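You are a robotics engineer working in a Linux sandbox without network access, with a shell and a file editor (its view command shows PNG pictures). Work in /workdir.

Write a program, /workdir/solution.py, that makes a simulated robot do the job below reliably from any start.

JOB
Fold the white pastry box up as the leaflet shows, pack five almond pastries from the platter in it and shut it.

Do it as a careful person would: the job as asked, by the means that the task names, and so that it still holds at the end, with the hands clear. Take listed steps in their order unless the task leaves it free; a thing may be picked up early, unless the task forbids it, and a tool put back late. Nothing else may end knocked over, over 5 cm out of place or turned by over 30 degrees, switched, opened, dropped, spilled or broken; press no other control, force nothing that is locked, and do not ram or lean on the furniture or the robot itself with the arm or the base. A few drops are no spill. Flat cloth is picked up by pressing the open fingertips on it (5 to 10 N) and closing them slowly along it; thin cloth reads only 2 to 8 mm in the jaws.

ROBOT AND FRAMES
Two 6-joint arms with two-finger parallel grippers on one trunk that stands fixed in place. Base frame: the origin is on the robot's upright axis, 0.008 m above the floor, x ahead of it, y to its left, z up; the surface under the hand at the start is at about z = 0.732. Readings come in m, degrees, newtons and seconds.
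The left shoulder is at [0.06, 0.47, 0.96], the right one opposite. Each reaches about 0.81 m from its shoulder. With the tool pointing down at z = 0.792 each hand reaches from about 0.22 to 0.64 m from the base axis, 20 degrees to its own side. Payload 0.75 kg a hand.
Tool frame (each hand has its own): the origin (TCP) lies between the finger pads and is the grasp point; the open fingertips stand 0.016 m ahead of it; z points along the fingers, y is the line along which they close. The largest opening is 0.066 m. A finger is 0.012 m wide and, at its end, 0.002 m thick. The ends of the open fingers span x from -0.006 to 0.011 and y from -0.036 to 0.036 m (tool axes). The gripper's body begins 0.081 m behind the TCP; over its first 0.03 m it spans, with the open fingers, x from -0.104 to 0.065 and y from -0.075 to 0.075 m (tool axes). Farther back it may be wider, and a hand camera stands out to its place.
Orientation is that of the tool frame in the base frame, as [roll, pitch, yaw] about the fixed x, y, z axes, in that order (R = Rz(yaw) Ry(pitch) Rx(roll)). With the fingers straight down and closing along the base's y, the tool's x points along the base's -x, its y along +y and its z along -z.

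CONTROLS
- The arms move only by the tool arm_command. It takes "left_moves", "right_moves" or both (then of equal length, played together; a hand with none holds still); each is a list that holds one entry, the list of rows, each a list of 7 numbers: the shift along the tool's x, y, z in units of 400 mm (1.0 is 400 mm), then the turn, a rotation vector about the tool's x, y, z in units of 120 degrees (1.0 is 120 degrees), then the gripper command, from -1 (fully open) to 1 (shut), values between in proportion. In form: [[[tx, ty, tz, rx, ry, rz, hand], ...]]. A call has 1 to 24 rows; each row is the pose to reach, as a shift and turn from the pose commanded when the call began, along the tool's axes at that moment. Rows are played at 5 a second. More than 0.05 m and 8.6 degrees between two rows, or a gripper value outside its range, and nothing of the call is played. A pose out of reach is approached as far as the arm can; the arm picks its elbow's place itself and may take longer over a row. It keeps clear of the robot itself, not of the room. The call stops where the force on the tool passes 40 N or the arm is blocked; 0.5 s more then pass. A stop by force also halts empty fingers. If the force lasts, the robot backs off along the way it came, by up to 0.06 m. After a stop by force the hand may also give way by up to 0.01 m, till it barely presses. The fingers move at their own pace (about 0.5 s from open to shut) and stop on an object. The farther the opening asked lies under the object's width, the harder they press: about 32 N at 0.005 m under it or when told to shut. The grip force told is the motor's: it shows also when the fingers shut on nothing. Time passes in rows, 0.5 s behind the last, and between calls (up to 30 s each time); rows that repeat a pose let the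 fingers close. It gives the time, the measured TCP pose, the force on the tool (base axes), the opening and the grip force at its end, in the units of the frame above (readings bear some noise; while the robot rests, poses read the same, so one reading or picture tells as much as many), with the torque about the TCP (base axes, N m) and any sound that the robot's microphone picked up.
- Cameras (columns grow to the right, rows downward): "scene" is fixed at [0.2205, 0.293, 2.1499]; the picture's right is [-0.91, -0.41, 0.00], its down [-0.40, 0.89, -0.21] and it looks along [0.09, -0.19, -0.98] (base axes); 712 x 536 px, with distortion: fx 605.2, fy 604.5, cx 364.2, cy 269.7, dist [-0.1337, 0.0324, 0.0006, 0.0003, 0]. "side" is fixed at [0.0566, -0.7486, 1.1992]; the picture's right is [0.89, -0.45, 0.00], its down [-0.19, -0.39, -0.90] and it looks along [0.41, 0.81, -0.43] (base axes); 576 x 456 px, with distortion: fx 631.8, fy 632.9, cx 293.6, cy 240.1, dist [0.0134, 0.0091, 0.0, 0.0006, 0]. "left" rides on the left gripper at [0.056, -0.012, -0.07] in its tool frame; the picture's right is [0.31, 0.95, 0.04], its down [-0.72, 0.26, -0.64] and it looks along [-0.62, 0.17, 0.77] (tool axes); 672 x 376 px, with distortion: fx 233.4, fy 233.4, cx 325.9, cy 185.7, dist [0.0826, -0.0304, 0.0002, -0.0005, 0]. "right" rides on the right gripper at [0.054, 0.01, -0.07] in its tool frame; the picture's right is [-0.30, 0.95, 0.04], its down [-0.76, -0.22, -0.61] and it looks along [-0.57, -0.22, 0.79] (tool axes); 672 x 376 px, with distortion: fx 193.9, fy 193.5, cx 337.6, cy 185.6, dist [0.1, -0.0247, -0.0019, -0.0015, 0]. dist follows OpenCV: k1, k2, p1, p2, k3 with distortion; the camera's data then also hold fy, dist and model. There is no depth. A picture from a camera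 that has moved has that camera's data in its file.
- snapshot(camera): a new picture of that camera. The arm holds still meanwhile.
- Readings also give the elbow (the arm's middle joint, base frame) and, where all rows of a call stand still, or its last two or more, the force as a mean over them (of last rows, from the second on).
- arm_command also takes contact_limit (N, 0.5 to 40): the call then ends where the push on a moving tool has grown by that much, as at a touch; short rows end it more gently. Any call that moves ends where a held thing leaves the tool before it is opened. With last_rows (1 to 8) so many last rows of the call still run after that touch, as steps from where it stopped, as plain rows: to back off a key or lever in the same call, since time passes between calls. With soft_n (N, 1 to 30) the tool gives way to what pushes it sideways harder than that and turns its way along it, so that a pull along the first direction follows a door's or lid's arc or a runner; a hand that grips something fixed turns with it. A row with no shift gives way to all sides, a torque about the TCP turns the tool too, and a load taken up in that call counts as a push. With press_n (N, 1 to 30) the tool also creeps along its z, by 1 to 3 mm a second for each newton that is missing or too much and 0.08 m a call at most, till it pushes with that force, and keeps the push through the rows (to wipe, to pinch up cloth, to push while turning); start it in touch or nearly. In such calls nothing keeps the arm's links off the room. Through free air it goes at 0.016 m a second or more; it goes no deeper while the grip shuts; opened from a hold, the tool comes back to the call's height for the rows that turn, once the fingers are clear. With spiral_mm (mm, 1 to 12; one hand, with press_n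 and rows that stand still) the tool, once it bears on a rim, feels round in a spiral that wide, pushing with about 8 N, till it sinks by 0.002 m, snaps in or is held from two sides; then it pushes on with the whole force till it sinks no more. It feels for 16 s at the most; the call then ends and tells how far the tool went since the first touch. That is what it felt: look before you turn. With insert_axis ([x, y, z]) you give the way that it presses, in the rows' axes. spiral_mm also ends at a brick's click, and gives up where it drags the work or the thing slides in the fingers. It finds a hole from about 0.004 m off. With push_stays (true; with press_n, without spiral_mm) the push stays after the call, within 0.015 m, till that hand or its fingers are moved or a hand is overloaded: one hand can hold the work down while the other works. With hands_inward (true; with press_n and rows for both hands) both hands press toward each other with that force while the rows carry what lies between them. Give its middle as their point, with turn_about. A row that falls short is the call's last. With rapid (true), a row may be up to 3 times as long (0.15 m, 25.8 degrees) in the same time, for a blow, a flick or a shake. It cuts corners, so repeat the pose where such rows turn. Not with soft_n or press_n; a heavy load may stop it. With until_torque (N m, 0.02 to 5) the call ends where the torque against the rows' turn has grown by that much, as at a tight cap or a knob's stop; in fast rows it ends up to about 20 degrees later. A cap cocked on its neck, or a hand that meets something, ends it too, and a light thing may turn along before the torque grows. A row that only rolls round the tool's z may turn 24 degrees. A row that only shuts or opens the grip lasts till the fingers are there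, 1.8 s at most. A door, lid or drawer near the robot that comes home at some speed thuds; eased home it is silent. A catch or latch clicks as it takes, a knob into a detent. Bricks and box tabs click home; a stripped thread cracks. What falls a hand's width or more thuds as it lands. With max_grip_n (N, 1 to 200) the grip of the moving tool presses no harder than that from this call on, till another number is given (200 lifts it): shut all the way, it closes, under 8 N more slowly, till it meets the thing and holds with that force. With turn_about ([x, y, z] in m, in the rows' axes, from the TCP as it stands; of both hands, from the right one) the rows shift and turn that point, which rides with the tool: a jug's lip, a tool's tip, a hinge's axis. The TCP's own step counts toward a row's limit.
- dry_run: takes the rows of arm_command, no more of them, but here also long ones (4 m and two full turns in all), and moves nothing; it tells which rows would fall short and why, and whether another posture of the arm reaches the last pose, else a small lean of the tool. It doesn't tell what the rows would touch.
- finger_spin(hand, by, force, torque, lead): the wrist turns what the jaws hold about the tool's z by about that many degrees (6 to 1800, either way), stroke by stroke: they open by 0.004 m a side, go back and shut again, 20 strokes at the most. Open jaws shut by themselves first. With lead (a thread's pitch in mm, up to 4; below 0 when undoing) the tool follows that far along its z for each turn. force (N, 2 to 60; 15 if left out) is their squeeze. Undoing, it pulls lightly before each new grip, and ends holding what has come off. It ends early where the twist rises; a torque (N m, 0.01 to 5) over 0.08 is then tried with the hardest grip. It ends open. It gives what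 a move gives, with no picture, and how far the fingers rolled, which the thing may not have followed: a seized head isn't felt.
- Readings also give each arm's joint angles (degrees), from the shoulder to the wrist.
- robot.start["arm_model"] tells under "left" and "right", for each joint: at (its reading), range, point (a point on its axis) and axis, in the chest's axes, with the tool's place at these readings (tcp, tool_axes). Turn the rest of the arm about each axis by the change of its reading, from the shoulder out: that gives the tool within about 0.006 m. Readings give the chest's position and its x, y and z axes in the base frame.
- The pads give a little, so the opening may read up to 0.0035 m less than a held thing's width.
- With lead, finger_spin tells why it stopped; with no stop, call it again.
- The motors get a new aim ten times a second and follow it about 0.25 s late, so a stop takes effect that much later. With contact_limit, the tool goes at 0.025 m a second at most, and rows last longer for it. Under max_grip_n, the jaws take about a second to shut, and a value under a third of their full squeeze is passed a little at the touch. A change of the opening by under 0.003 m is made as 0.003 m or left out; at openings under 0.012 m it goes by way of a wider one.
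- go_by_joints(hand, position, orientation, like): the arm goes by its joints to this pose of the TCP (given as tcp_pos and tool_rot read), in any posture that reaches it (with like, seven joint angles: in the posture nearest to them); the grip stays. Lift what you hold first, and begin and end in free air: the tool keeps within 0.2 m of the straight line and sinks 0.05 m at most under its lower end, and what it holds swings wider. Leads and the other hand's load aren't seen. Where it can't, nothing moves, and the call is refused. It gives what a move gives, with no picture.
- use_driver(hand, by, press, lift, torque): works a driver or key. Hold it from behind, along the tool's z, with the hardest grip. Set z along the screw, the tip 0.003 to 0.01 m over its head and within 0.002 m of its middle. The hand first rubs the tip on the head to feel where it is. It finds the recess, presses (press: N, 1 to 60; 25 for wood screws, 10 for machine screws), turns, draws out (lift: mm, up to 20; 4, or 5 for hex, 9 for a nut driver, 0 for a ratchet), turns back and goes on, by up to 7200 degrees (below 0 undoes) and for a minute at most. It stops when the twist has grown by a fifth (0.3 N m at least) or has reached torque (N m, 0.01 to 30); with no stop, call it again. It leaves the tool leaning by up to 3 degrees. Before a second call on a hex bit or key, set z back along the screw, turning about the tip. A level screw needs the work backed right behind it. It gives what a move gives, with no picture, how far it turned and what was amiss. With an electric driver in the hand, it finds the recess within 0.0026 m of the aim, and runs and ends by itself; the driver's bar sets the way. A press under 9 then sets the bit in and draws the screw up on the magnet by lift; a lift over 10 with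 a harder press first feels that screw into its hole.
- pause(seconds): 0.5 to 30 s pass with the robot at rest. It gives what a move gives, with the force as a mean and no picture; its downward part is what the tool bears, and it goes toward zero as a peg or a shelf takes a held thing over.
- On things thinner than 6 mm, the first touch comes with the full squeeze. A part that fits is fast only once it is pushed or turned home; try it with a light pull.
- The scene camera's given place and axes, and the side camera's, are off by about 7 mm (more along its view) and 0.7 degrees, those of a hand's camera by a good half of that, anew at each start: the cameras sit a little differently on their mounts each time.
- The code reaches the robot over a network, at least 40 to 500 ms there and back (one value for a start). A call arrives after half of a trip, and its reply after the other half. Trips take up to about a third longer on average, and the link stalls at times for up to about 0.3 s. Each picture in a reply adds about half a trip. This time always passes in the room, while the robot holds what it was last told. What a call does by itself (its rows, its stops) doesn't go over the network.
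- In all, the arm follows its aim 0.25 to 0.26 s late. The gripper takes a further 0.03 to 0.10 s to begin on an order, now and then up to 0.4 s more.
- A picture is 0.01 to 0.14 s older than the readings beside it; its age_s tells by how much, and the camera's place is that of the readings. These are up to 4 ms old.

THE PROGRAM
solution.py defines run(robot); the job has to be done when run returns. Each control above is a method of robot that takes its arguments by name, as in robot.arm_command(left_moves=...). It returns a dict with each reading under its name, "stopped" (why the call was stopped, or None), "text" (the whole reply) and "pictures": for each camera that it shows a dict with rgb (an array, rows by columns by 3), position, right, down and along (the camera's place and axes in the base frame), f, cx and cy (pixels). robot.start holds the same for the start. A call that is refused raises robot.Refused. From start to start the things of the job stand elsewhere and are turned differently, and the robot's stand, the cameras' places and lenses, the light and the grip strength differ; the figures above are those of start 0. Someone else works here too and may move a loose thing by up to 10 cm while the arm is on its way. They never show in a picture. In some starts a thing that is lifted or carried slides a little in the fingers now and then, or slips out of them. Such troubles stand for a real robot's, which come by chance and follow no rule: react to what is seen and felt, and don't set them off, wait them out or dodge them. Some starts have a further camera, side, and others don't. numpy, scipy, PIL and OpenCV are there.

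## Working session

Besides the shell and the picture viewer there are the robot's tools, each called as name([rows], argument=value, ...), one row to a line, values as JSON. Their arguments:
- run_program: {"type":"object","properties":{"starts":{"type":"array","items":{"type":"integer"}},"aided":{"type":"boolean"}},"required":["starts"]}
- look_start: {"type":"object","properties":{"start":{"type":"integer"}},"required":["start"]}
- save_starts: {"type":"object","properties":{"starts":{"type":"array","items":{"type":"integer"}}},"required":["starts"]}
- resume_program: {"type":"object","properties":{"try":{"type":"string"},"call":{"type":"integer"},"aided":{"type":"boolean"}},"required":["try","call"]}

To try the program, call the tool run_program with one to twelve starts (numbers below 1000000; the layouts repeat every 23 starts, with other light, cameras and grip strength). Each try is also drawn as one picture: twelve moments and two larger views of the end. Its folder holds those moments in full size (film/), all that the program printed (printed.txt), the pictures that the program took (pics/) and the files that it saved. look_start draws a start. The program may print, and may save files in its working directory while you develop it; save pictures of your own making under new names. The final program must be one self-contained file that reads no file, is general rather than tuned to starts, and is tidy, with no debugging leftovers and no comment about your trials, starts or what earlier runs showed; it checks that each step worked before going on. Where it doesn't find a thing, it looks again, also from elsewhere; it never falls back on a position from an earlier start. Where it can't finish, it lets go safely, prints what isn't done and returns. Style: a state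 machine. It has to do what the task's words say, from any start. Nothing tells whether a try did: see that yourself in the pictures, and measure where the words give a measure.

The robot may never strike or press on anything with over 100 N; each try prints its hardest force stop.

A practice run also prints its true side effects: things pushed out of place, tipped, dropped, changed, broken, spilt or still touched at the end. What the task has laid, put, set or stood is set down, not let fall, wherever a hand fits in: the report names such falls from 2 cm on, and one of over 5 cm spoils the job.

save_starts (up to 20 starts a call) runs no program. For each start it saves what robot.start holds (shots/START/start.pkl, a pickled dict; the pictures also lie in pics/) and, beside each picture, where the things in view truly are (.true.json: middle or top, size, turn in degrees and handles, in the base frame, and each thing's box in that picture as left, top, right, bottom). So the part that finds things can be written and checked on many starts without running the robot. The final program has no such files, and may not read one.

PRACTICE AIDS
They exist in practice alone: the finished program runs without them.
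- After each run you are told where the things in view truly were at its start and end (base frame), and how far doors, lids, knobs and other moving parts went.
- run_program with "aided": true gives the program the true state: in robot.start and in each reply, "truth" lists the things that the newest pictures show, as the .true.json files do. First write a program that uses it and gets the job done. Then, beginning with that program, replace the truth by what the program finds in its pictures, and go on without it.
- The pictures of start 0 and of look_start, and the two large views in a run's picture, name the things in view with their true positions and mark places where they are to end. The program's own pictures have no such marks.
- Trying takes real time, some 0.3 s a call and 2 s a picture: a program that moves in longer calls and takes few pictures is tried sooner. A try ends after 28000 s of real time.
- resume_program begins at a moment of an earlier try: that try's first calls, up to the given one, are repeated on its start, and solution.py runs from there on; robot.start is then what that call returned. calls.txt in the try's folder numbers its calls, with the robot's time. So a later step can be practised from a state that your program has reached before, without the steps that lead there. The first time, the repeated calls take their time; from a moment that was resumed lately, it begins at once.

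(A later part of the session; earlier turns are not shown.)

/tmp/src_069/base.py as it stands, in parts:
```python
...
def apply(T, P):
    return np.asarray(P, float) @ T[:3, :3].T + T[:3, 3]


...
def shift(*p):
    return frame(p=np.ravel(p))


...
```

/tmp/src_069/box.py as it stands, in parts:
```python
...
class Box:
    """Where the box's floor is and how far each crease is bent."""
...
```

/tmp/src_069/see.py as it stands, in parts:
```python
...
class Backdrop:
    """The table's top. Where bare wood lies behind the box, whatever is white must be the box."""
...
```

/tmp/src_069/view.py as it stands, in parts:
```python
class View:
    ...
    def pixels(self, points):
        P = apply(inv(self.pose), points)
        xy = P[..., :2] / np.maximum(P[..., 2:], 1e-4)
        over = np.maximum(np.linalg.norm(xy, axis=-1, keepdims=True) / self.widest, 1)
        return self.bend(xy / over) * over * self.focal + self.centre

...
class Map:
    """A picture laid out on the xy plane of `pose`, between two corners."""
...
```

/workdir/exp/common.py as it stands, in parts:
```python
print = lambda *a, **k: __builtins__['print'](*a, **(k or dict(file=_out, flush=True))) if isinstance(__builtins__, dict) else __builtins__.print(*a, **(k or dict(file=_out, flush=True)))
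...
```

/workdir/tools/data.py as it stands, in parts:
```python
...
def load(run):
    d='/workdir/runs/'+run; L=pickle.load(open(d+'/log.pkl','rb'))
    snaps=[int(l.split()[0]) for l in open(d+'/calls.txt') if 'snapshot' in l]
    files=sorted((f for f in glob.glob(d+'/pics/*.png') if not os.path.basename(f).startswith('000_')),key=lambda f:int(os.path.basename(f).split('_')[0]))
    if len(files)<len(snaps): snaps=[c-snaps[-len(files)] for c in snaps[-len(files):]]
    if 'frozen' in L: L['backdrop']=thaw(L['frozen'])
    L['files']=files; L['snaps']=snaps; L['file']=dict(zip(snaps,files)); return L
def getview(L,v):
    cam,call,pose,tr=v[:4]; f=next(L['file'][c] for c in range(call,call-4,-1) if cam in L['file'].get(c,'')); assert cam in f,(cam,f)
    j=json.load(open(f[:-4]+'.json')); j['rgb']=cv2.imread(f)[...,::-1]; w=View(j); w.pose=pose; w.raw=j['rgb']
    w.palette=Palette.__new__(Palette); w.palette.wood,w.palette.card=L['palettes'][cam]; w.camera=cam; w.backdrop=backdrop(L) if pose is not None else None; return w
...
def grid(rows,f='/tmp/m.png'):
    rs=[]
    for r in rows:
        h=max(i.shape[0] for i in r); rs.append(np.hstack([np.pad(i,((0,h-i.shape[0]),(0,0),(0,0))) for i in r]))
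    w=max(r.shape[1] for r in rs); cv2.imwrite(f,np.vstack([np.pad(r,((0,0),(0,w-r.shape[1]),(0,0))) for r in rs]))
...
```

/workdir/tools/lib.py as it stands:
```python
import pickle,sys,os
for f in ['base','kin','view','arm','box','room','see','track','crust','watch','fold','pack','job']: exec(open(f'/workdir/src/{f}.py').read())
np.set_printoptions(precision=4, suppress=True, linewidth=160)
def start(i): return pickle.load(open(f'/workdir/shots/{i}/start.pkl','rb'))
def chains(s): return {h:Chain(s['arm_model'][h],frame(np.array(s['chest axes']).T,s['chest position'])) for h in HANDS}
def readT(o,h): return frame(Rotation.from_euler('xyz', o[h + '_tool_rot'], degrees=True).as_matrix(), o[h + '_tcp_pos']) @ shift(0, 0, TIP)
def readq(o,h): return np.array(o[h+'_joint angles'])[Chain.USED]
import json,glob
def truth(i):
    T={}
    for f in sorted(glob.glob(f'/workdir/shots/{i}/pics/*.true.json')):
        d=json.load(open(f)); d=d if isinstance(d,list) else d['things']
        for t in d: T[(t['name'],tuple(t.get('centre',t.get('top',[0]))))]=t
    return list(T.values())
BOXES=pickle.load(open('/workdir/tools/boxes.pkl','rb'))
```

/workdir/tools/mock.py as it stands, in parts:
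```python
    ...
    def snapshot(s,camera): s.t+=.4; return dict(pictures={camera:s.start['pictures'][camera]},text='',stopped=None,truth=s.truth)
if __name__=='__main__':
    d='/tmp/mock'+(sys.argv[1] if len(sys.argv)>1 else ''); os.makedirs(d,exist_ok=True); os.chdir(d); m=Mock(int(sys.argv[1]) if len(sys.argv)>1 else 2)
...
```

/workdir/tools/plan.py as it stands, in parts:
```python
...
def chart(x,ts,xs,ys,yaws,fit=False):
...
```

```bash
cd /workdir && ls runs/069_start13 runs/069_start13/film; cat runs/069_start13/*.txt | grep -i -n "broken\|pillow" | head; awk '/>> take_front/{f=1} / slot /{f=0} f' runs/069_start13/out.txt | grep "see\|>>\|over\|more" | cut -c1-150; ls runs/069_start13/pics | tail -150 | head -30 | tr '\n' ' '
```

```text
runs/069_start13:
calls.txt
film
film.png
log.pkl
out.txt
pics
printed.txt
solution.py

runs/069_start13/film:
00_0s.png
01_813s.png
02_1172s.png
03_1329s.png
04_1446s.png
05_1588s.png
06_1663s.png
07_1753s.png
08_1828s.png
09_1884s.png
10_1931s.png
11_1990s.png
400 t829 >> take_front 420,103/-5
410 see m0.008 B423,79 18 nbe=91 nw=4
410 t852 >> fold_aloft far wing
422 see m0.011 B421,88 7 fw=77
422 t886 >> fold_aloft near wing
434 see m0.012 B407,93 8 ns=86 nw=37 fw=82
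434 t918 >> fold_aloft flap
449 see m0.011 B398,110 10 flap=47 nw=99
449 t954 >> press_over far wing
453 over l72,243,11 e-3,1,-3 F7,-3,9 g6/14  
461 see m0.014 B393,114 10 fw=90
461 t990 >> drag 354,83/7 near side
476 see m0.015 B354,82 8
476 t1018 >> lift_lid
491 see m0.014 B355,83 8 back=22 nw=81
491 t1055 >> stand_lid
511 see m0.016 B356,85 8 back=41 lid=9
665_scene.json 665_scene.png 670_right.json 670_right.png 671_scene.json 671_scene.png 678_scene.json 678_scene.png 679_left.json 679_left.png 680_right.json 680_right.png 684_scene.json 684_scene.png 686_scene.json 686_scene.png 688_right.json 688_right.png 690_scene.json 690_scene.png 694_right.json 694_right.png 695_scene.json 695_scene.png 702_scene.json 702_scene.png 703_left.json 703_left.png 704_right.json 704_right.png 
```

View /workdir/runs/069_start13/film.png

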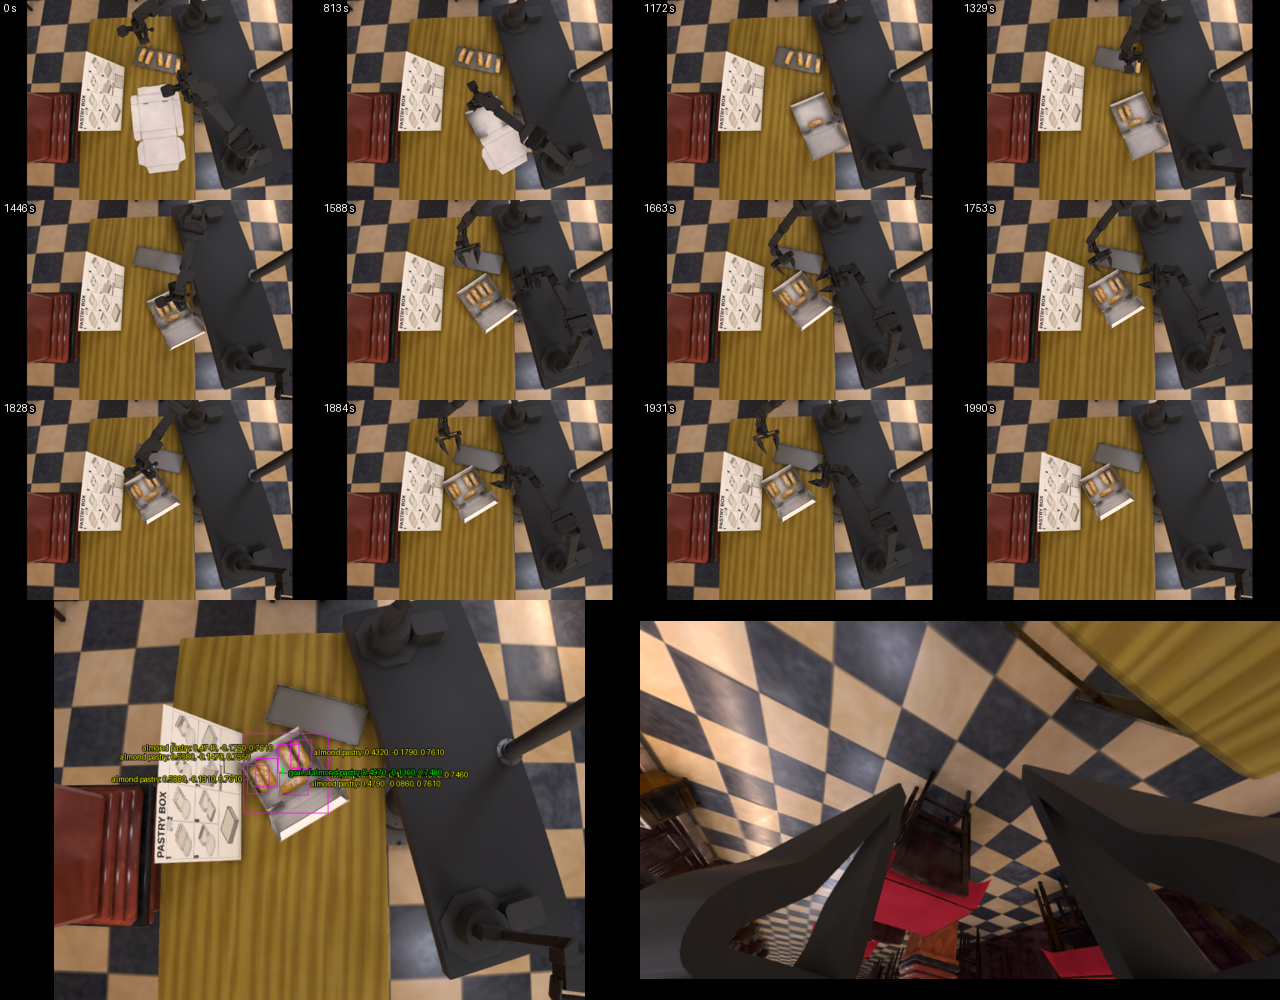

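```bash
cd /workdir && ls runs/069_start13/pics | grep png | awk -F_ '$1>600 && $1<720' | tr '\n' ' '; python3 - <<'E'
import cv2,numpy as np,glob,json
d='/workdir/runs/069_start13/'
ims=[]
for n in ['671_scene','680_right','684_scene','695_scene','713_scene']:
    try: a=cv2.imread(d+'pics/'+n+'.png'); print(n,a.shape)
    except Exception as e: print(n,e)
a=cv2.imread(d+'film/11_1990s.png'); print(a.shape)
E
for k in 12 14 15 16 17 18 21; do echo "== $k"; grep "half\|press_over.*wing" runs/069_start$k/out.txt | cut -c1-110; grep -o "[nf]w=[0-9]*" runs/069_start$k/out.txt | tr '\n' ' '; echo; done
```

```text
601_scene.png 602_left.png 603_right.png 609_scene.png 611_scene.png 613_right.png 615_scene.png 620_right.png 621_scene.png 629_scene.png 630_left.png 631_right.png 636_scene.png 639_scene.png 641_right.png 643_scene.png 648_right.png 652_scene.png 653_left.png 654_right.png 658_scene.png 661_scene.png 663_right.png 665_scene.png 670_right.png 671_scene.png 678_scene.png 679_left.png 680_right.png 684_scene.png 686_scene.png 688_right.png 690_scene.png 694_right.png 695_scene.png 702_scene.png 703_left.png 704_right.png 708_scene.png 711_scene.png 671_scene (536, 712, 3)
680_right (376, 672, 3)
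684_scene (536, 712, 3)
695_scene (536, 712, 3)
713_scene 'NoneType' object has no attribute 'shape'
(400, 640, 3)
== 12
460 t1061 >> press_over near wing
473 t1086 >> press_over near wing
486 t1124 >> press_over far wing
694 half l-43,39,88 e2,1,3 F-4,6,7 g40/0 r-45,-99,35 e0,0,-1 F-6,-9,5 g40/0  
nw= fw=4 fw=78 nw=74 fw=82 nw=78 nw=92 fw=91 fw=94 
== 14
461 t1121 >> press_over near wing
473 t1147 >> press_over near wing
487 t1189 >> press_over far wing
799 half l-43,37,89 e2,-1,3 F-6,8,6 g40/0 r-45,-99,37 e0,0,0 F-5,-8,5 g40/0  
nw=2 nw= fw=7 fw=75 nw=79 fw=80 nw=94 fw=91 
== 15
433 t904 >> press_over near wing
445 t924 >> press_over near wing
457 t958 >> press_over far wing
687 half l-44,39,88 e1,1,2 F-6,7,7 g40/0 r-44,-99,36 e1,0,0 F-6,-7,5 g40/0  
nw= fw=78 nw=73 fw=81 nw=78 fw=79 nw=92 fw=92 nw=91 
== 16
464 t1108 >> press_over near wing
479 t1141 >> press_over near wing
492 t1181 >> press_over far wing
707 half l-43,37,88 e2,-1,2 F-4,7,6 g40/0 r-45,-99,35 e0,0,-1 F-5,-6,5 g40/0  
nw= nw=5 nw=1 nw=5 nw=1 fw=76 nw=79 nw=85 nw=96 fw=88 fw=86 fw=88 
== 17
461 t958 >> press_over near wing
473 t995 >> press_over far wing
685 half l-44,39,88 e1,1,2 F-6,7,6 g40/0 r-45,-99,34 e0,0,-2 F-3,-8,5 g40/0  
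nw= nw=8 fw=79 nw=74 nw=92 fw=89 fw=86 fw=89 
== 18
504 t1155 >> press_over near wing
516 t1194 >> press_over far wing
723 half l-43,37,89 e2,-1,3 F-6,5,6 g40/0 r-44,-99,37 e1,-1,0 F-4,-7,5 g40/0  
fw=80 nw=80 nw=92 fw=89 
== 21
471 t999 >> press_over near wing
482 t1020 >> press_over near wing
494 t1055 >> press_over far wing
703 half l-44,37,89 e1,-1,3 F-5,6,7 g40/0 r-45,-99,35 e0,-1,-2 F-5,-8,5 g40/0  
nw=6 nw= nw=4 nw= fw=77 nw=77 nw=94 fw=92 nw=100 fw=96 nw=104 fw=90 nw=112 [ WARN:0@0.059] global loadsave.cpp:275 findDecoder imread_('/workdir/runs/069_start13/pics/713_scene.png'): can't open/read file: check file path/integrity
```

```bash
cd /workdir && cat src/arm.py | sed -n '60,205p'
```

```text
        return min((q - self.chain.range[:, 0]).min(), (self.chain.range[:, 1] - q).min(), q[4] - 8, q[2] - 22)

    def is_barred(self, postures):
        return any((np.abs(postures - q).max(1) < 5).any() for q in self.barred)

    def balls(self, q, gap):
        """Balls (x, y, z, radius) that fill out the fingers (the first six), the hand and the forearm."""
        links = self.chain.links(np.asarray(q) + self.offset)
        hand = self.HAND + np.outer([1, -1] * 3 + [0] * (len(self.HAND) - 6), (0, gap / 2, 0, 0))
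        parts = ((links[5] @ self.chain.home, hand),
                 (links[2], np.c_[np.linspace(self.chain.points[2], self.chain.points[4], 6), [0.045] * 6]))
        centres = np.concatenate([P[:, :3] @ T[..., :3, :3].swapaxes(-1, -2) + T[..., None, :3, 3] for T, P in parts], -2)
        radii = np.concatenate([P[:, 3:] for _, P in parts])
        return np.concatenate([centres, np.broadcast_to(radii, (*centres.shape[:-1], 1))], -1)

    def lag(self, q):
        """How far friction leaves each joint off its command, going up and going down."""
        shoulder, elbow = self.chain.weight(q)
        return (vec(-0.15, 0.2, 0.25 * elbow - 0.85, -0.3, -0.3, -0.3),
                vec(0.15, 0.25 * shoulder + 0.55, 0.3 * elbow - 0.1, 0.3, 0.3, 0.3))

    def command(self, T, push):
        """Motor angles that bring the tool to T with the given push, allowing for friction."""
        q = self.angles(T @ self.grasp)
        if self.margin(q) < -4 or np.abs(q - self.wanted).max() > 90:
            self.assume(self.told)
            raise Trouble(f"a pose is out of the {self.name} arm's reach")
        self.slack = np.clip(self.slack - (q - self.wanted) / 0.12, 0, 1)
        rising, falling = self.lag(q)
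        self.wanted, self.aim, self.aim_push = q, T, push
        load = self.chain.jacobian(q)[:3].T @ push / self.STIFFNESS
        slack = 0.5 + (self.slack - 0.5) * np.interp(-push[2], (0, 10), (1.0, 0.45))
        q = q - rising - slack * (falling - rising) + load + self.trim
        return np.clip(q, self.chain.range[:, 0] + 0.5, self.chain.range[:, 1] - 0.5)


class Path:
    """Steps (pose, finger gap, push) for one arm, five a second."""

    def __init__(self, arm):
        self.arm, self.steps = arm, []

    @property
    def end(self):
        return self.steps[-1] if self.steps else (self.arm.aim, self.arm.aim_gap, self.arm.aim_push)

    def to(self, T=None, gap=None, push=None, step=0.035, degrees=7.0, rows=1):
        A, gap0, push0 = self.end
        T, gap = A if T is None else T, gap0 if gap is None else gap
        push = push0 if push is None else np.asarray(push, float) * np.ones(3)
        rows = int(np.ceil(max(rows, np.linalg.norm(T[:3, 3] - A[:3, 3]) / step,
                               np.linalg.norm(rotvec(A[:3, :3].T @ T[:3, :3])) / degrees)))
        for t in np.arange(1, rows + 1) / rows:
            self.steps.append((blend(A, T, t), gap0 + t * (gap - gap0), push0 + t * (push - push0)))
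        return self


class Rig:
    """Both arms and the cameras."""

    def __init__(self, robot):
        self.robot = robot
        self.left, self.right = self.arms = [Arm(name, robot.start) for name in HANDS]
        self.heard = ""

    def take(self, reply):
        for arm in self.arms:
            arm.read(reply)
        self.heard += " ".join(line for line in reply["text"].split("\n") if line.startswith("heard"))
        return reply

    def rows(self, arm, goals):
        """Rows that take the arm through these motor angles and finger gaps."""
        home, rows = inv(arm.tcp(arm.told)), []
        for goal in goals:
            D = home @ arm.tcp(goal[:6])
            rows.append([*(D[:3, 3] / 0.4).tolist(), *(rotvec(D[:3, :3]) / 120).tolist(),
                         float(np.clip(1 - 2 * goal[6] / OPEN, -1, 1))])
        arm.told, arm.aim_gap = goals[-1, :6], goals[-1, 6]
        return [rows]

    def filled(self, arms, goals):
        """The goals, with more between those that are over a row apart."""
        out = [np.array([np.r_[arm.told, arm.aim_gap] for arm in arms])]
        for goal in goals:
            steps = [amounts(inv(arm.tcp(a[:6])) @ arm.tcp(b[:6])) for arm, a, b in zip(arms, out[-1], goal)]
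            parts = max(max(np.linalg.norm(step[:3]) / 7.8, np.linalg.norm(step[3:]) / 46) for step in steps)
            out.extend(np.linspace(out[-1], goal, int(parts) + 2)[1:])
        return np.array(out[1:])

    def play(self, *paths, **options):
        """Play the paths together, and go on where what is between the fingers gives way."""
        arms, count = [path.arm for path in paths], max(len(path.steps) for path in paths)
        steps = zip(*(path.steps + [path.end] * (count - len(path.steps)) for path in paths))
        goals = np.array([[np.r_[arm.command(T, push), gap] for arm, (T, gap, push) in zip(arms, step)] for step in steps])
        while len(goals):
            goals, done = self.filled(arms, goals), 24
            moves = {arm.name + "_moves": self.rows(arm, goals[:done, k]) for k, arm in enumerate(arms)}
            try:
                reply = self.take(self.robot.arm_command(**moves, **options))
                amiss = "an arm fell short of its aim" if "out of reach" in reply["text"] else reply["stopped"]
            except self.robot.Refused as refusal:
                amiss = str(refusal)
            if amiss and "left the tool" in amiss:
                row = re.search(r"in row (\d+)", amiss)
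                done = int(row.group(1)) if row else done
                for arm in arms:
                    arm.told = arm.q
            elif amiss:
                for arm in arms:
                    arm.assume(arm.q)
                    arm.barred += [arm.q] * ("fell short" in amiss)
                raise Trouble(amiss)
            goals = goals[done:]

    def jump(self, arm, q):
        """Go straight to these joint angles, which also makes the command known exactly.

        The robot would take a way of its own if the tool strayed far from a straight line, so wide swings go in parts.
        """
        way = arm.tcp(np.linspace(arm.q, q, 20))[:, :3, 3]
        stray = np.linalg.norm(np.cross(way - way[0], unit(way[-1] - way[0] + 1e-6)), axis=1).max()
        if stray > 0.16 or way[:, 2].min() < way[[0, -1], 2].min() - 0.04:
            for part in ((arm.q + q) / 2, q):
                self.jump(arm, part)
            return
        told = q - np.where(q > arm.q, *arm.lag(q))
        tcp = arm.tcp(told)
        try:
            reply = self.take(self.robot.go_by_joints(
                hand=arm.name, position=tcp[:3, 3].tolist(), like=np.insert(told, 2, 0).tolist(),
                orientation=Rotation.from_matrix(tcp[:3, :3]).as_euler("xyz", degrees=True).tolist()))
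        except self.robot.Refused:
            return self.glide(arm, q)
        arm.assume(arm.q if reply["stopped"] else told)
        if reply["stopped"]:
            raise Trouble(str(reply["stopped"]))

    def glide(self, arm, q):
        """Go straight to these joint angles by rows; they stay barred if that fails."""
        arm.barred.append(q)
        path = Path(arm)
        for posture in np.linspace(arm.q, q, int(np.abs(q - arm.q).max() / 5) + 2):
            path.to(arm.chain.forward(posture + arm.offset) @ inv(arm.grasp), push=0)
        self.play(path)
        arm.barred.pop()
```

```bash
cd /workdir && python3 - <<'E'
import cv2,numpy as np
d='/workdir/runs/069_start13/pics/'
ims=[cv2.imread(d+n+'.png') for n in ['654_right','680_right','704_right','703_left']]
ims=[cv2.resize(a[0:230,170:510],None,fx=1.8,fy=1.8) for a in ims]
cv2.imwrite('/tmp/m.png',np.vstack([np.hstack(ims[:2]),np.hstack(ims[2:])]))
E
grep -n -A8 "press_over near wing" runs/069_start15/out.txt | head -24 | cut -c1-150; grep -A12 "pack\|slot 0" runs/069_start21/out.txt | head -0; grep "see.*nw=" runs/069_start21/out.txt
```

```text
117:433 t904 >> press_over near wing
118-433 t904 >> drag 408,128/9 near side
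119-438 towed l-80,53,33 e0,0,1 F1,-2,5 g2/32  
120-445 see m0.010 B407,125 8 nw=78 fw=79
121:445 t924 >> press_over near wing
122-449 over l-76,243,12 e-1,2,-2 F-4,2,10 g4/14  
123-457 see m0.010 B406,126 8 nw=92
124-457 t958 >> press_over far wing
125-461 over l72,243,11 e-3,1,-3 F6,-1,10 g6/14  
126-469 see m0.012 B402,126 8 fw=92
127-469 t994 >> drag 378,67/4 near side
128-475 towed l-142,-2,31 e-2,1,-1 F-1,2,6 g2/32  
129-484 see m0.010 B376,69 4
250 see m0.008 B394,167 -5 nbe=87 nw=6
267 see m0.008 B396,169 -5 nfe=85 nw=-1
295 see m0.008 B375,190 -5 nw=4 ffe=83
427 see m0.020 B400,72 -9 nw=-1 fw=77
457 see m0.011 B363,93 0 flap=-1 nbe=83 nw=77 fbe=87
494 see m0.011 B363,90 -2 nw=94
533 see m0.012 B356,80 6 back=24 lid=-1 nbe=84 nw=100 fw=96
552 see m0.011 B355,83 5 back=42 lid=9 nbe=88 nw=104 fw=90
605 see m0.016 B356,83 5 nw=112
```

View /tmp/m.png

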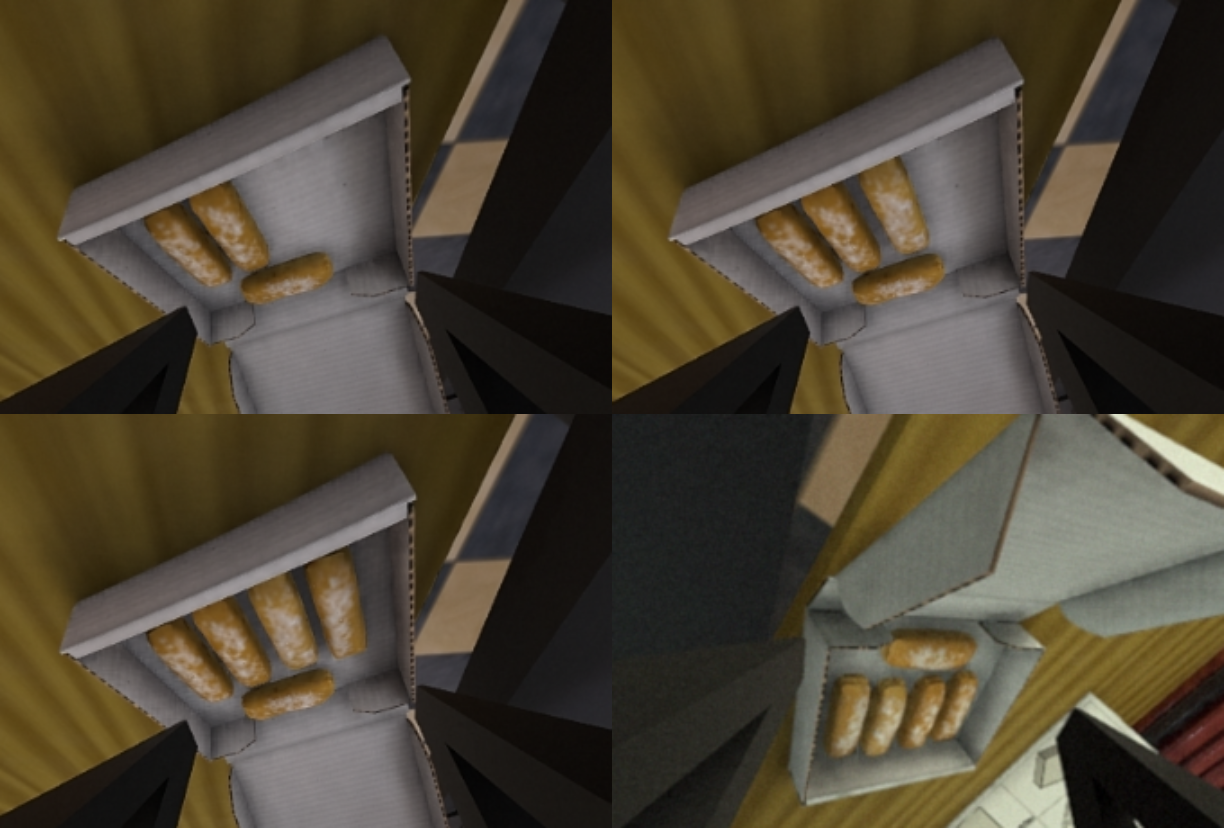

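```bash
cd /workdir && python3 - <<'E'
import cv2,numpy as np,glob,pickle,sys
sys.path.insert(0,'tools')
from data import *
import inspect
print(inspect.getsource(load)); print(inspect.getsource(getview)); print(inspect.getsource(job)); print(inspect.getsource(grid))
E
sed -n '696,712p' runs/069_start13/calls.txt | cut -c1-150
```

```text
def load(run):
    d='/workdir/runs/'+run; L=pickle.load(open(d+'/log.pkl','rb'))
    snaps=[int(l.split()[0]) for l in open(d+'/calls.txt') if 'snapshot' in l]
    files=sorted((f for f in glob.glob(d+'/pics/*.png') if not os.path.basename(f).startswith('000_')),key=lambda f:int(os.path.basename(f).split('_')[0]))
    if len(files)<len(snaps): snaps=[c-snaps[-len(files)] for c in snaps[-len(files):]]
    if 'frozen' in L: L['backdrop']=thaw(L['frozen'])
    L['files']=files; L['snaps']=snaps; L['file']=dict(zip(snaps,files)); return L

def getview(L,v):
    cam,call,pose,tr=v[:4]; f=next(L['file'][c] for c in range(call,call-4,-1) if cam in L['file'].get(c,'')); assert cam in f,(cam,f)
    j=json.load(open(f[:-4]+'.json')); j['rgb']=cv2.imread(f)[...,::-1]; w=View(j); w.pose=pose; w.raw=j['rgb']
    w.palette=Palette.__new__(Palette); w.palette.wood,w.palette.card=L['palettes'][cam]; w.camera=cam; w.backdrop=backdrop(L) if pose is not None else None; return w

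def job(run,k=-1):
    L=load(run); i=int(run.split('start')[1])
    class R: start=start(i%23 if i%23<12 else 0); Refused=Exception
    j=Job(R); e=L['log'][k]; j.box=Box(*e['fit']); j.table,j.things,j.leaflet,j.platter=L['table'],L['things'],L['leaflet'],L['platter']
    j.windows={h:cv2.resize(w.astype(np.float32),(672,376)) for h,w in L['windows'].items()}
    for a,c in zip(j.arms,L['arms']): a.offset,a.mount,a.told_mount=c; a.q=j.PARK.copy()
    return j,L

def grid(rows,f='/tmp/m.png'):
    rs=[]
    for r in rows:
        h=max(i.shape[0] for i in r); rs.append(np.hstack([np.pad(i,((0,h-i.shape[0]),(0,0),(0,0))) for i in r]))
    w=max(r.shape[1] for r in rs); cv2.imwrite(f,np.vstack([np.pad(r,((0,0),(0,w-r.shape[1]),(0,0))) for r in rs]))

696 1467.8 s snapshot
697 1469.7 s arm_command
698 1471.0 s go_by_joints
699 1472.9 s go_by_joints
700 1474.7 s go_by_joints
701 1476.0 s go_by_joints
702 1481.4 s arm_command
703 1486.5 s arm_command
704 1487.7 s arm_command
705 1490.0 s arm_command
706 1491.6 s go_by_joints
707 1494.8 s go_by_joints
708 1496.9 s go_by_joints
709 1498.2 s arm_command
710 1498.3 s snapshot
711 1498.4 s snapshot
712 1498.5 s snapshot
```

```bash
cd /workdir && sed -i 's/start=start(i%23 if i%23<12 else 0)/start=start(i%23)/' tools/data.py && OMP_NUM_THREADS=1 python3 - <<'E'
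import sys
sys.path.insert(0,'tools')
from data import *
L=load('069_start13'); ims=[]
for e in L['log']:
    if e['kind']=='track' and e['call']>660:
        v=[x for x in e['views'] if x[0]=='right']
        if not v: continue
        w=getview(L,v[0]); m=Map(w,e['fit'][0]@shift(0,0,.02),(-.12,-.1),(.12,.1),.0008)
        im=np.clip(m.rgb*1.5,0,255).astype(np.uint8)[...,::-1].copy() if m.rgb.max()>2 else (np.clip(m.rgb*1.5,0,1)*255).astype(np.uint8)[...,::-1].copy()
        cv2.putText(im,str(e['call']),(5,20),0,.6,(0,255,0),2); ims.append(im)
grid([ims[:4],ims[4:8],ims[8:12]])
E
```

```text
(no output)
```

View /tmp/m.png

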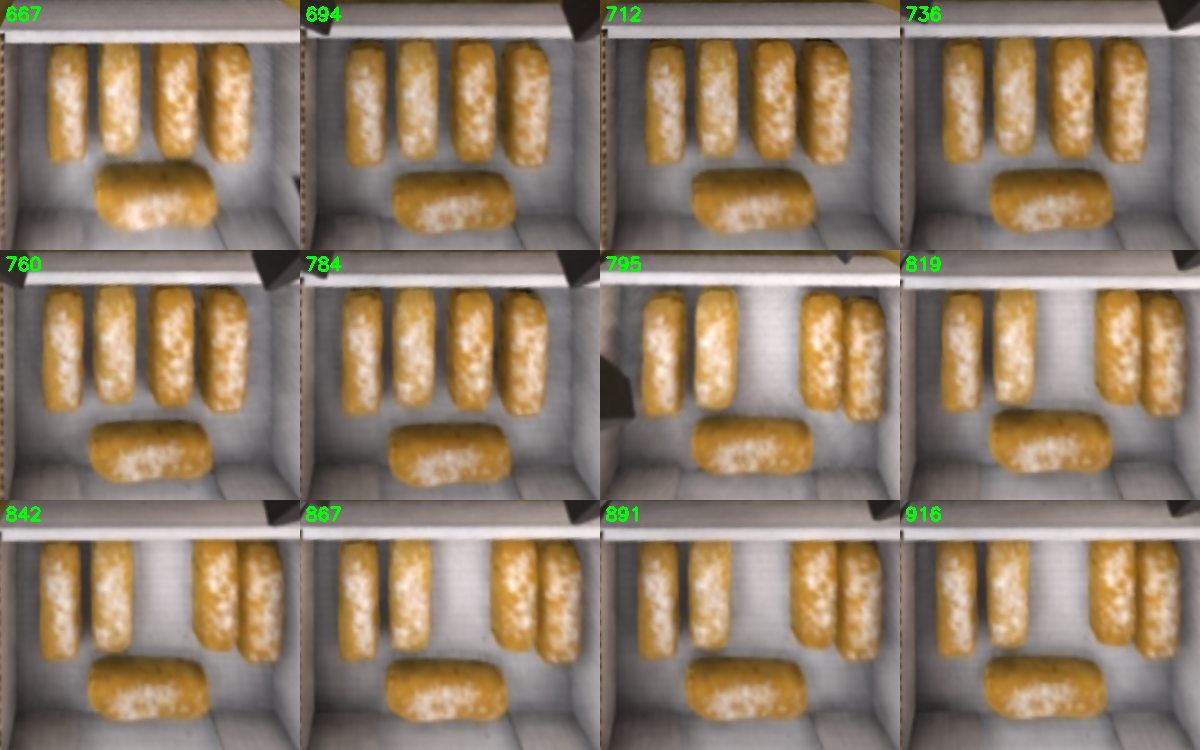

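```bash
cd /workdir
cat src/view.py; cat src/track.py
```

```text
class View:
    """One picture with its lens; `pose` is the camera's frame in the base frame."""

    def __init__(self, picture):
        self.rgb = cv2.GaussianBlur(np.asarray(picture["rgb"]).astype(np.float32), (0, 0), 0.6)
        axes = np.column_stack([picture["right"], picture["down"], picture["along"]])
        self.pose = frame(Rotation.from_matrix(axes).as_matrix(), picture["position"])
        self.focal = vec(picture["f"], picture.get("fy", picture["f"]))
        self.centre = vec(picture["cx"], picture["cy"])
        self.dist = np.asarray(picture.get("dist", np.zeros(5)), float)
        self.size = vec(self.rgb.shape[1], self.rgb.shape[0])
        radii = np.arange(0, 3, 0.01)
        self.widest = radii[self.bend(np.outer(radii, (1, 0)))[:, 0].argmax()]
        self.posture = self.palette = self.backdrop = None

    def bend(self, xy):
        k1, k2, p1, p2, k3 = self.dist
        x, y = xy[..., 0], xy[..., 1]
        r = x * x + y * y
        gain = 1 + r * (k1 + r * (k2 + r * k3))
        return np.stack([x * gain + 2 * p1 * x * y + p2 * (r + 2 * x * x),
                         y * gain + p1 * (r + 2 * y * y) + 2 * p2 * x * y], -1)

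    def pixels(self, points):
        P = apply(inv(self.pose), points)
        xy = P[..., :2] / np.maximum(P[..., 2:], 1e-4)
        over = np.maximum(np.linalg.norm(xy, axis=-1, keepdims=True) / self.widest, 1)
        return self.bend(xy / over) * over * self.focal + self.centre

    def inside(self, pixels):
        return ((pixels > 2) & (pixels < self.size - 3)).all(-1)

    def colours(self, pixels):
        """The colours at these pixels; black outside the picture."""
        return sample(self.rgb, pixels) * self.inside(pixels)[..., None]


def sample(image, pixels, kind=cv2.INTER_LINEAR):
    flat = np.clip(pixels.reshape(-1, 2), -9, 9999).astype(np.float32)
    count = len(flat)
    flat = np.resize(flat, (count // 1000 + 1, 1000, 2))
    out = cv2.remap(image, flat, None, kind, borderMode=cv2.BORDER_REPLICATE)
    return out.reshape(-1, *image.shape[2:])[:count].reshape(*pixels.shape[:-1], *image.shape[2:])


def ramp(x, low, high):
    return np.clip((x - low) / (high - low), 0, 1).astype(np.float32)


class Palette:
    """How a camera shows the white card and the wooden table."""

    def __init__(self, colours):
        colours = colours.reshape(-1, 3)
        colours = colours[colours[:, 0] > 0.4 * np.percentile(colours[:, 0], 98)]
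        tint = colours[:, 2] / colours[:, 0]
        split = np.percentile(tint, (3, 97)).mean()
        for _ in range(10):
            split = (tint[tint < split].mean() + tint[tint > split].mean()) / 2
        pale = colours[tint > split]
        self.wood = np.median(colours[tint < split], axis=0)
        self.card = np.median(pale[pale[:, 0] >= np.median(pale[:, 0])], axis=0)

    def white(self, rgb):
        """1 on well-lit card, 0 on wood and on black."""
        mix = vec(-self.wood[2] / self.wood[0], 0, 1)
        return (rgb @ mix / (self.card @ mix)).astype(np.float32)

    def tan(self, rgb):
        """1 on wood, more on crust, 0 on anything colourless."""
        mix = vec(0.5, 0.5, -1) / self.card
        return (rgb @ mix / (self.wood @ mix)).astype(np.float32)

    def bright(self, rgb):
        return rgb[..., 0] / self.card[0]

    def foreign(self, rgb):
        """How far a colour lies from that of wood in light or shade."""
        shade = np.minimum(1.08, rgb @ self.wood / (self.wood @ self.wood))
        return np.linalg.norm(rgb - self.wood * shade[..., None], axis=-1) / np.linalg.norm(self.wood)

    def grey(self, rgb):
        """1 on anything colourless, 0 on wood."""
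        return self.white(rgb) / np.maximum(self.bright(rgb), 0.05)


class Map:
    """A picture laid out on the xy plane of `pose`, between two corners."""

    def __init__(self, view, pose, low, high, cell=0.002):
        self.pose, self.low, self.cell = pose, vec(*low), cell
        self.eye = apply(inv(pose), view.pose[:3, 3])
        x, y = np.meshgrid(np.arange(low[0], high[0], cell), np.arange(low[1], high[1], cell))
        self.points = apply(pose, np.stack([x, y, 0 * x], -1))
        self.rgb = view.colours(view.pixels(self.points))
        if view.palette:
            self.white, self.bright = view.palette.white(self.rgb), view.palette.bright(self.rgb)
            self.tan, grey = view.palette.tan(self.rgb), ramp(view.palette.grey(self.rgb), 0.3, 0.7)
            self.card = grey * ramp(self.bright, 0.3, 0.5)
            self.wood = (1 - grey) * ramp(self.bright, 0.15, 0.3)
            self.plain = view.backdrop(self) if view.backdrop else np.ones(grey.shape, bool)

    def cells(self, points):
        """Where the camera sees these points against the plane."""
        P = apply(inv(self.pose), points) - self.eye
        return (self.eye[:2] + P[..., :2] * self.eye[2] / np.maximum(-P[..., 2:], 0.02) - self.low) / self.cell

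    def onto(self, pose):
        """Where the lines of sight meet the xy plane of another frame; far off if they don't."""
        eye = apply(inv(pose) @ self.pose, self.eye)
        rays = apply(inv(pose), self.points) - eye
        return eye[:2] + rays[..., :2] / np.maximum(-rays[..., 2:] / eye[2], 1e-3)

    def draw(self, faces):
        """An image of the labels of (label, corners) faces, the later ones on top."""
        image = np.zeros(self.rgb.shape[:2], np.uint8)
        for label, corners in faces:
            cv2.fillPoly(image, [np.round(16 * self.cells(corners)).astype(np.int32)], label, shift=4)
        return image

    def find(self, evidence, weights, size, yaws):
        """The best score and pose of a stencil `weights(x, y)` that reaches `size` from its middle."""
        n = int(size / self.cell)
        x, y = np.meshgrid(*[np.arange(-n, n + 1) * self.cell] * 2)
        options = []
        for yaw in yaws:
            stencil = weights(x * cos(yaw) + y * sin(yaw), y * cos(yaw) - x * sin(yaw)).astype(np.float32)
            _, best, _, at = cv2.minMaxLoc(cv2.filter2D(evidence, -1, stencil, borderType=cv2.BORDER_REPLICATE))
            options.append((best, frame(self.pose[:3, :3] @ turn(UP, yaw), self.points[at[::-1]])))
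        return max(options, key=lambda option: option[0])

    def match(self, evidence, stencil, reach):
        """The best sum of the evidence under a stencil that is shifted by up to `reach`, and that shift."""
        n = int(reach / self.cell)
        sums = cv2.matchTemplate(cv2.copyMakeBorder(evidence, n, n, n, n, cv2.BORDER_CONSTANT), stencil, cv2.TM_CCORR)
        _, best, _, at = cv2.minMaxLoc(sums)
        return best, shift(self.pose[:3, :2] @ (vec(*at) - n) * self.cell)


class Model:
    """The blank's corners and marks along its cut edges, each with the number of its panel."""

    def __init__(self):
        panels = list(PANELS.values())
        self.low, self.high = (np.array([f(panel.outline, 0)[:2] for panel in panels])[:, None] for f in (np.min, np.max))
        self.corners = np.vstack([panel.outline for panel in panels])
        self.corner_panels = np.repeat(range(len(panels)), [len(panel.outline) for panel in panels])
        self.splits = np.flatnonzero(np.diff(self.corner_panels)) + 1
        numbers = np.repeat(range(len(panels)), [len(panel.marks) for panel in panels])
        flat = np.vstack([apply(panel.flat, panel.marks + 0.0005 * np.cross(panel.ways, UP)) for panel in panels])
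        cut = ~self.crossings(Box(np.eye(4)).frames(), vec(0, 0, 1), flat)[0].any(0)
        self.mark_panels, self.marks = numbers[cut], np.vstack([panel.marks for panel in panels])[cut]
        self.ways = np.vstack([panel.ways for panel in panels])[cut]

    def crossings(self, frames, eye, points):
        """For each panel and point: whether the line of sight crosses the panel, and at what part of the way."""
        start, rays = (eye - frames[:, None, :3, 3]) @ frames[:, :3, :3], (points - eye) @ frames[:, :3, :3]
        part = -start[..., 2:] / (rays[..., 2:] + 1e-12)
        at = start[..., :2] + part * rays[..., :2]
        within = (at > self.low) & (at < self.high)
        return within[..., 0] & within[..., 1], part[..., 0]


MODEL_MARKS = Model()


class Evidence:
    """What one picture shows of the box: card against the wooden table, and brown cut edges against card."""

    CELL = 0.0014

    def __init__(self, view, boxes):
        self.eye, box, rim = view.pose[:3, 3], boxes[0], np.vstack([box.rim() for box in boxes])
        toward = unit(self.eye - rim.mean(0))
        pose = frame(tool_axes(toward, box.pose[:3, 1] + 0.1 * box.pose[:3, 0]), rim.mean(0))
        P, eye = apply(inv(pose), rim), apply(inv(pose), self.eye)
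        reach = np.clip(P[:, :2] * eye[2] / np.maximum(eye[2] - P[:, 2:], 0.02), -0.33, 0.33)
        chart = self.chart = Map(view, pose, reach.min(0) - 0.07, reach.max(0) + 0.07, self.CELL)
        self.region = chart.card * chart.plain - chart.wood
        contents = [(1, apply(box.pose @ shift(0, 0, z), 0.88 * PANELS["floor"].outline)) for box in boxes for z in (0, 0.012)]
        self.region[(chart.draw(contents) > 0) & (self.region < 0)] = 0
        self.pixel = np.linalg.norm(eye) / view.focal[0] / self.CELL
        self.image = np.dstack([chart.white, chart.card])

    def cover(self, frames):
        """The mask of the panels in these frames."""
        model, R, p = MODEL_MARKS, frames[:, :3, :3], frames[:, :3, 3]
        faces = p + HALF * R[:, :, 2] * np.sign(((self.eye - p) * R[:, :, 2]).sum(1))[:, None]
        corners = np.einsum("nij,nj->ni", R[model.corner_panels], model.corners) + faces[model.corner_panels]
        mask = np.zeros(self.region.shape, np.uint8)
        for face in np.split(np.round(16 * self.chart.cells(corners)).astype(np.int32), model.splits):
            cv2.fillPoly(mask, [face], 1, shift=4)
        return mask

    def misfit(self, box):
        """The wood seen within the box's outline and the card seen outside it, as a share of the card within."""
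        mask = self.cover(box.frames()) > 0
        return ((self.region[mask] < -0.5).sum() + (self.region[~mask] > 0.5).sum() + 300) / ((self.region[mask] > 0.5).sum() + 1)

    def score(self, frames):
        """How well the panels in these frames explain the picture, in square millimetres."""
        model, chart, mask = MODEL_MARKS, self.chart, self.cover(frames)
        R, p = frames[:, :3, :3], frames[:, :3, 3]
        area = cv2.mean(self.region, mask)[0] * cv2.countNonZero(mask) * (1000 * self.CELL) ** 2
        R = R[model.mark_panels]
        marks, ways = np.einsum("nij,nj->ni", R, model.marks) + p[model.mark_panels], np.einsum("nij,nj->ni", R, model.ways)
        rays = self.eye - marks
        facing = (np.cross(ways, R[:, :, 2]) * rays).sum(1) / np.linalg.norm(rays, axis=1)
        marks, ways, facing = marks[facing > 0.2], ways[facing > 0.2], facing[facing > 0.2]
        crossed, part = model.crossings(frames, self.eye, marks)
        cells = chart.cells(marks)
        across = (chart.cells(marks + 0.004 * ways) - cells)[:, ::-1] * (1, -1)
        length = np.linalg.norm(across, axis=1)
        across *= (0.9 + 1.6 * self.pixel) / (length[:, None] + 1e-9)
        before, on, behind = sample(self.image, np.stack([cells - across, cells, cells + across]))
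        sides = np.minimum(before, behind)
        dip = ramp(1 - on[:, 0] / np.maximum(sides[:, 0], 0.1), 0.02, 0.22)
        weight = sides[:, 1] * ramp(facing, 0.2, 0.6) * ~(crossed & (part < 0.999) & (part > 0)).any(0) * np.minimum(length, 3)
        return area + 8 * weight @ (dip - 0.3)


class Tracker:
    """Seeks the box that best explains the evidence. A state x holds the change of its pose, then its angles."""

    NAMES = list(PANELS)[1:]
    LEAST = [-55 if name.endswith(" ear") else -2 for name in NAMES]

    def __init__(self, evidence, box):
        self.evidence, self.pose, self.expected = evidence, box.pose, self.state(box.angles)
        axes = np.eye(len(self.expected))
        self.moves = list(axes[:6] if box.tipped else axes[2:5]) + [axes[2] + axes[3]]
        self.bends = list(axes[6:]) + [self.state(way) for way in (
            dict(front=1, rim=-0.7, inner=-0.7), dict(front=-0.25, rim=2, inner=-1.8), dict(back=1, lid=-1.25))]

    def state(self, angles):
        return np.r_[np.zeros(6), [angles.get(name, 0) for name in self.NAMES]]

    def box(self, x):
        move = shift(FOOT) @ motion(x[:6] * (0.3, 0.3, 0.3, 1, 1, 1)) @ inv(shift(FOOT))
        box = Box(self.pose @ move, dict(zip(self.NAMES, x[6:])))
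        return box.bent(LOCKED) if box.locked else box

    def score(self, x):
        """The evidence, less the doubt in what is unexpected. The front is locked once it stands upright or the lid is raised."""
        box = (x[6:] >= self.LEAST).all() and x[6:].max() < 125 and self.box(x)
        if not box or not box.locked and (box.angles["front"] > 72 or box.angles["back"] > 20):
            return -np.inf
        doubt = 60 * np.log1p(((x - self.expected)[6:] / 6) ** 2).sum() + 3 * (x[[1, 5]] ** 2).sum()
        frames = box.frames()
        return sum(view.score(frames) for view in self.evidence) - doubt

    def scan(self, best, ways, steps):
        for way in ways:
            options = best[1] + np.outer(steps, way)
            best = max([best, *zip(map(self.score, options), options)], key=lambda option: option[0])
        return best

    def climb(self, best, steps):
        for step in steps:
            start = best[1]
            best = self.scan(best, self.moves + self.bends, (-step, step))
            best = self.scan(best, [best[1] - start], (0.5, 1, 2, 4))
        return best

    def solve(self, starts):
        """The best box, sought from each of these."""
        options = []
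        for box in starts:
            x = self.state(box.angles)
            x[:6] = amounts(inv(self.pose @ shift(FOOT)) @ box.pose @ shift(FOOT)) / (0.3, 0.3, 0.3, 1, 1, 1)
            best = self.scan((self.score(x), x), self.moves, np.arange(-9, 10, 1.5))
            options.append(self.climb(self.scan(best, self.bends, np.arange(-24, 25, 3)), (3, 2, 1.5)))
        best = max(options, key=lambda option: option[0])
        for _ in range(3):
            before = self.climb(best, (2, 1))
            best = self.scan(before, self.bends, np.arange(-140, 141, 3.5))
            if best[0] < before[0] + 100:
                break
        return self.box(self.climb(best, (1.5, 1, 0.7, 0.4))[1])
```

```bash
cd /workdir && cat > tools/tops.py <<'E'
import sys
sys.path.insert(0,'tools')
from data import *
def survey_view(run):
    L=load(run); c=L['log'][0]['call']; k=max(k for k in L['file'] if k<=c and 'scene' in L['file'][k])
    pose=next(v[2] for e in L['log'] for v in e['views'] if v[0]=='scene')
    return L,getview(L,('scene',k,pose,None))
def outline_on(w,B,col,im):
    cs,_=cv2.findContours(B.top,cv2.RETR_EXTERNAL,cv2.CHAIN_APPROX_NONE)
    for c in cs:
        P=apply(B.chart.pose,np.c_[c[:,0]*B.chart.cell+B.chart.low,np.zeros(len(c))]); cv2.polylines(im,[w.pixels(P).astype(np.int32)],True,col,2)
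if __name__=='__main__':
    ims=[]
    for run in sys.argv[1:]:
        L,w=survey_view(run); B=Backdrop(w,Box(L['origin']),L['things']); im=w.raw[...,::-1].copy(); outline_on(w,B,(0,255,0),im)
        cv2.putText(im,run,(5,30),0,1,(0,255,255),2); ims.append(cv2.resize(im,(356,268),interpolation=cv2.INTER_AREA))
    grid([ims[i:i+5] for i in range(0,len(ims),5)])
E
OMP_NUM_THREADS=1 python3 tools/tops.py 069_start{12,13,14,15,16,17,18,19,21,22} 065_start{1,2,3,4,5,6,8,9,10,11}
```

```text
(no output)
```

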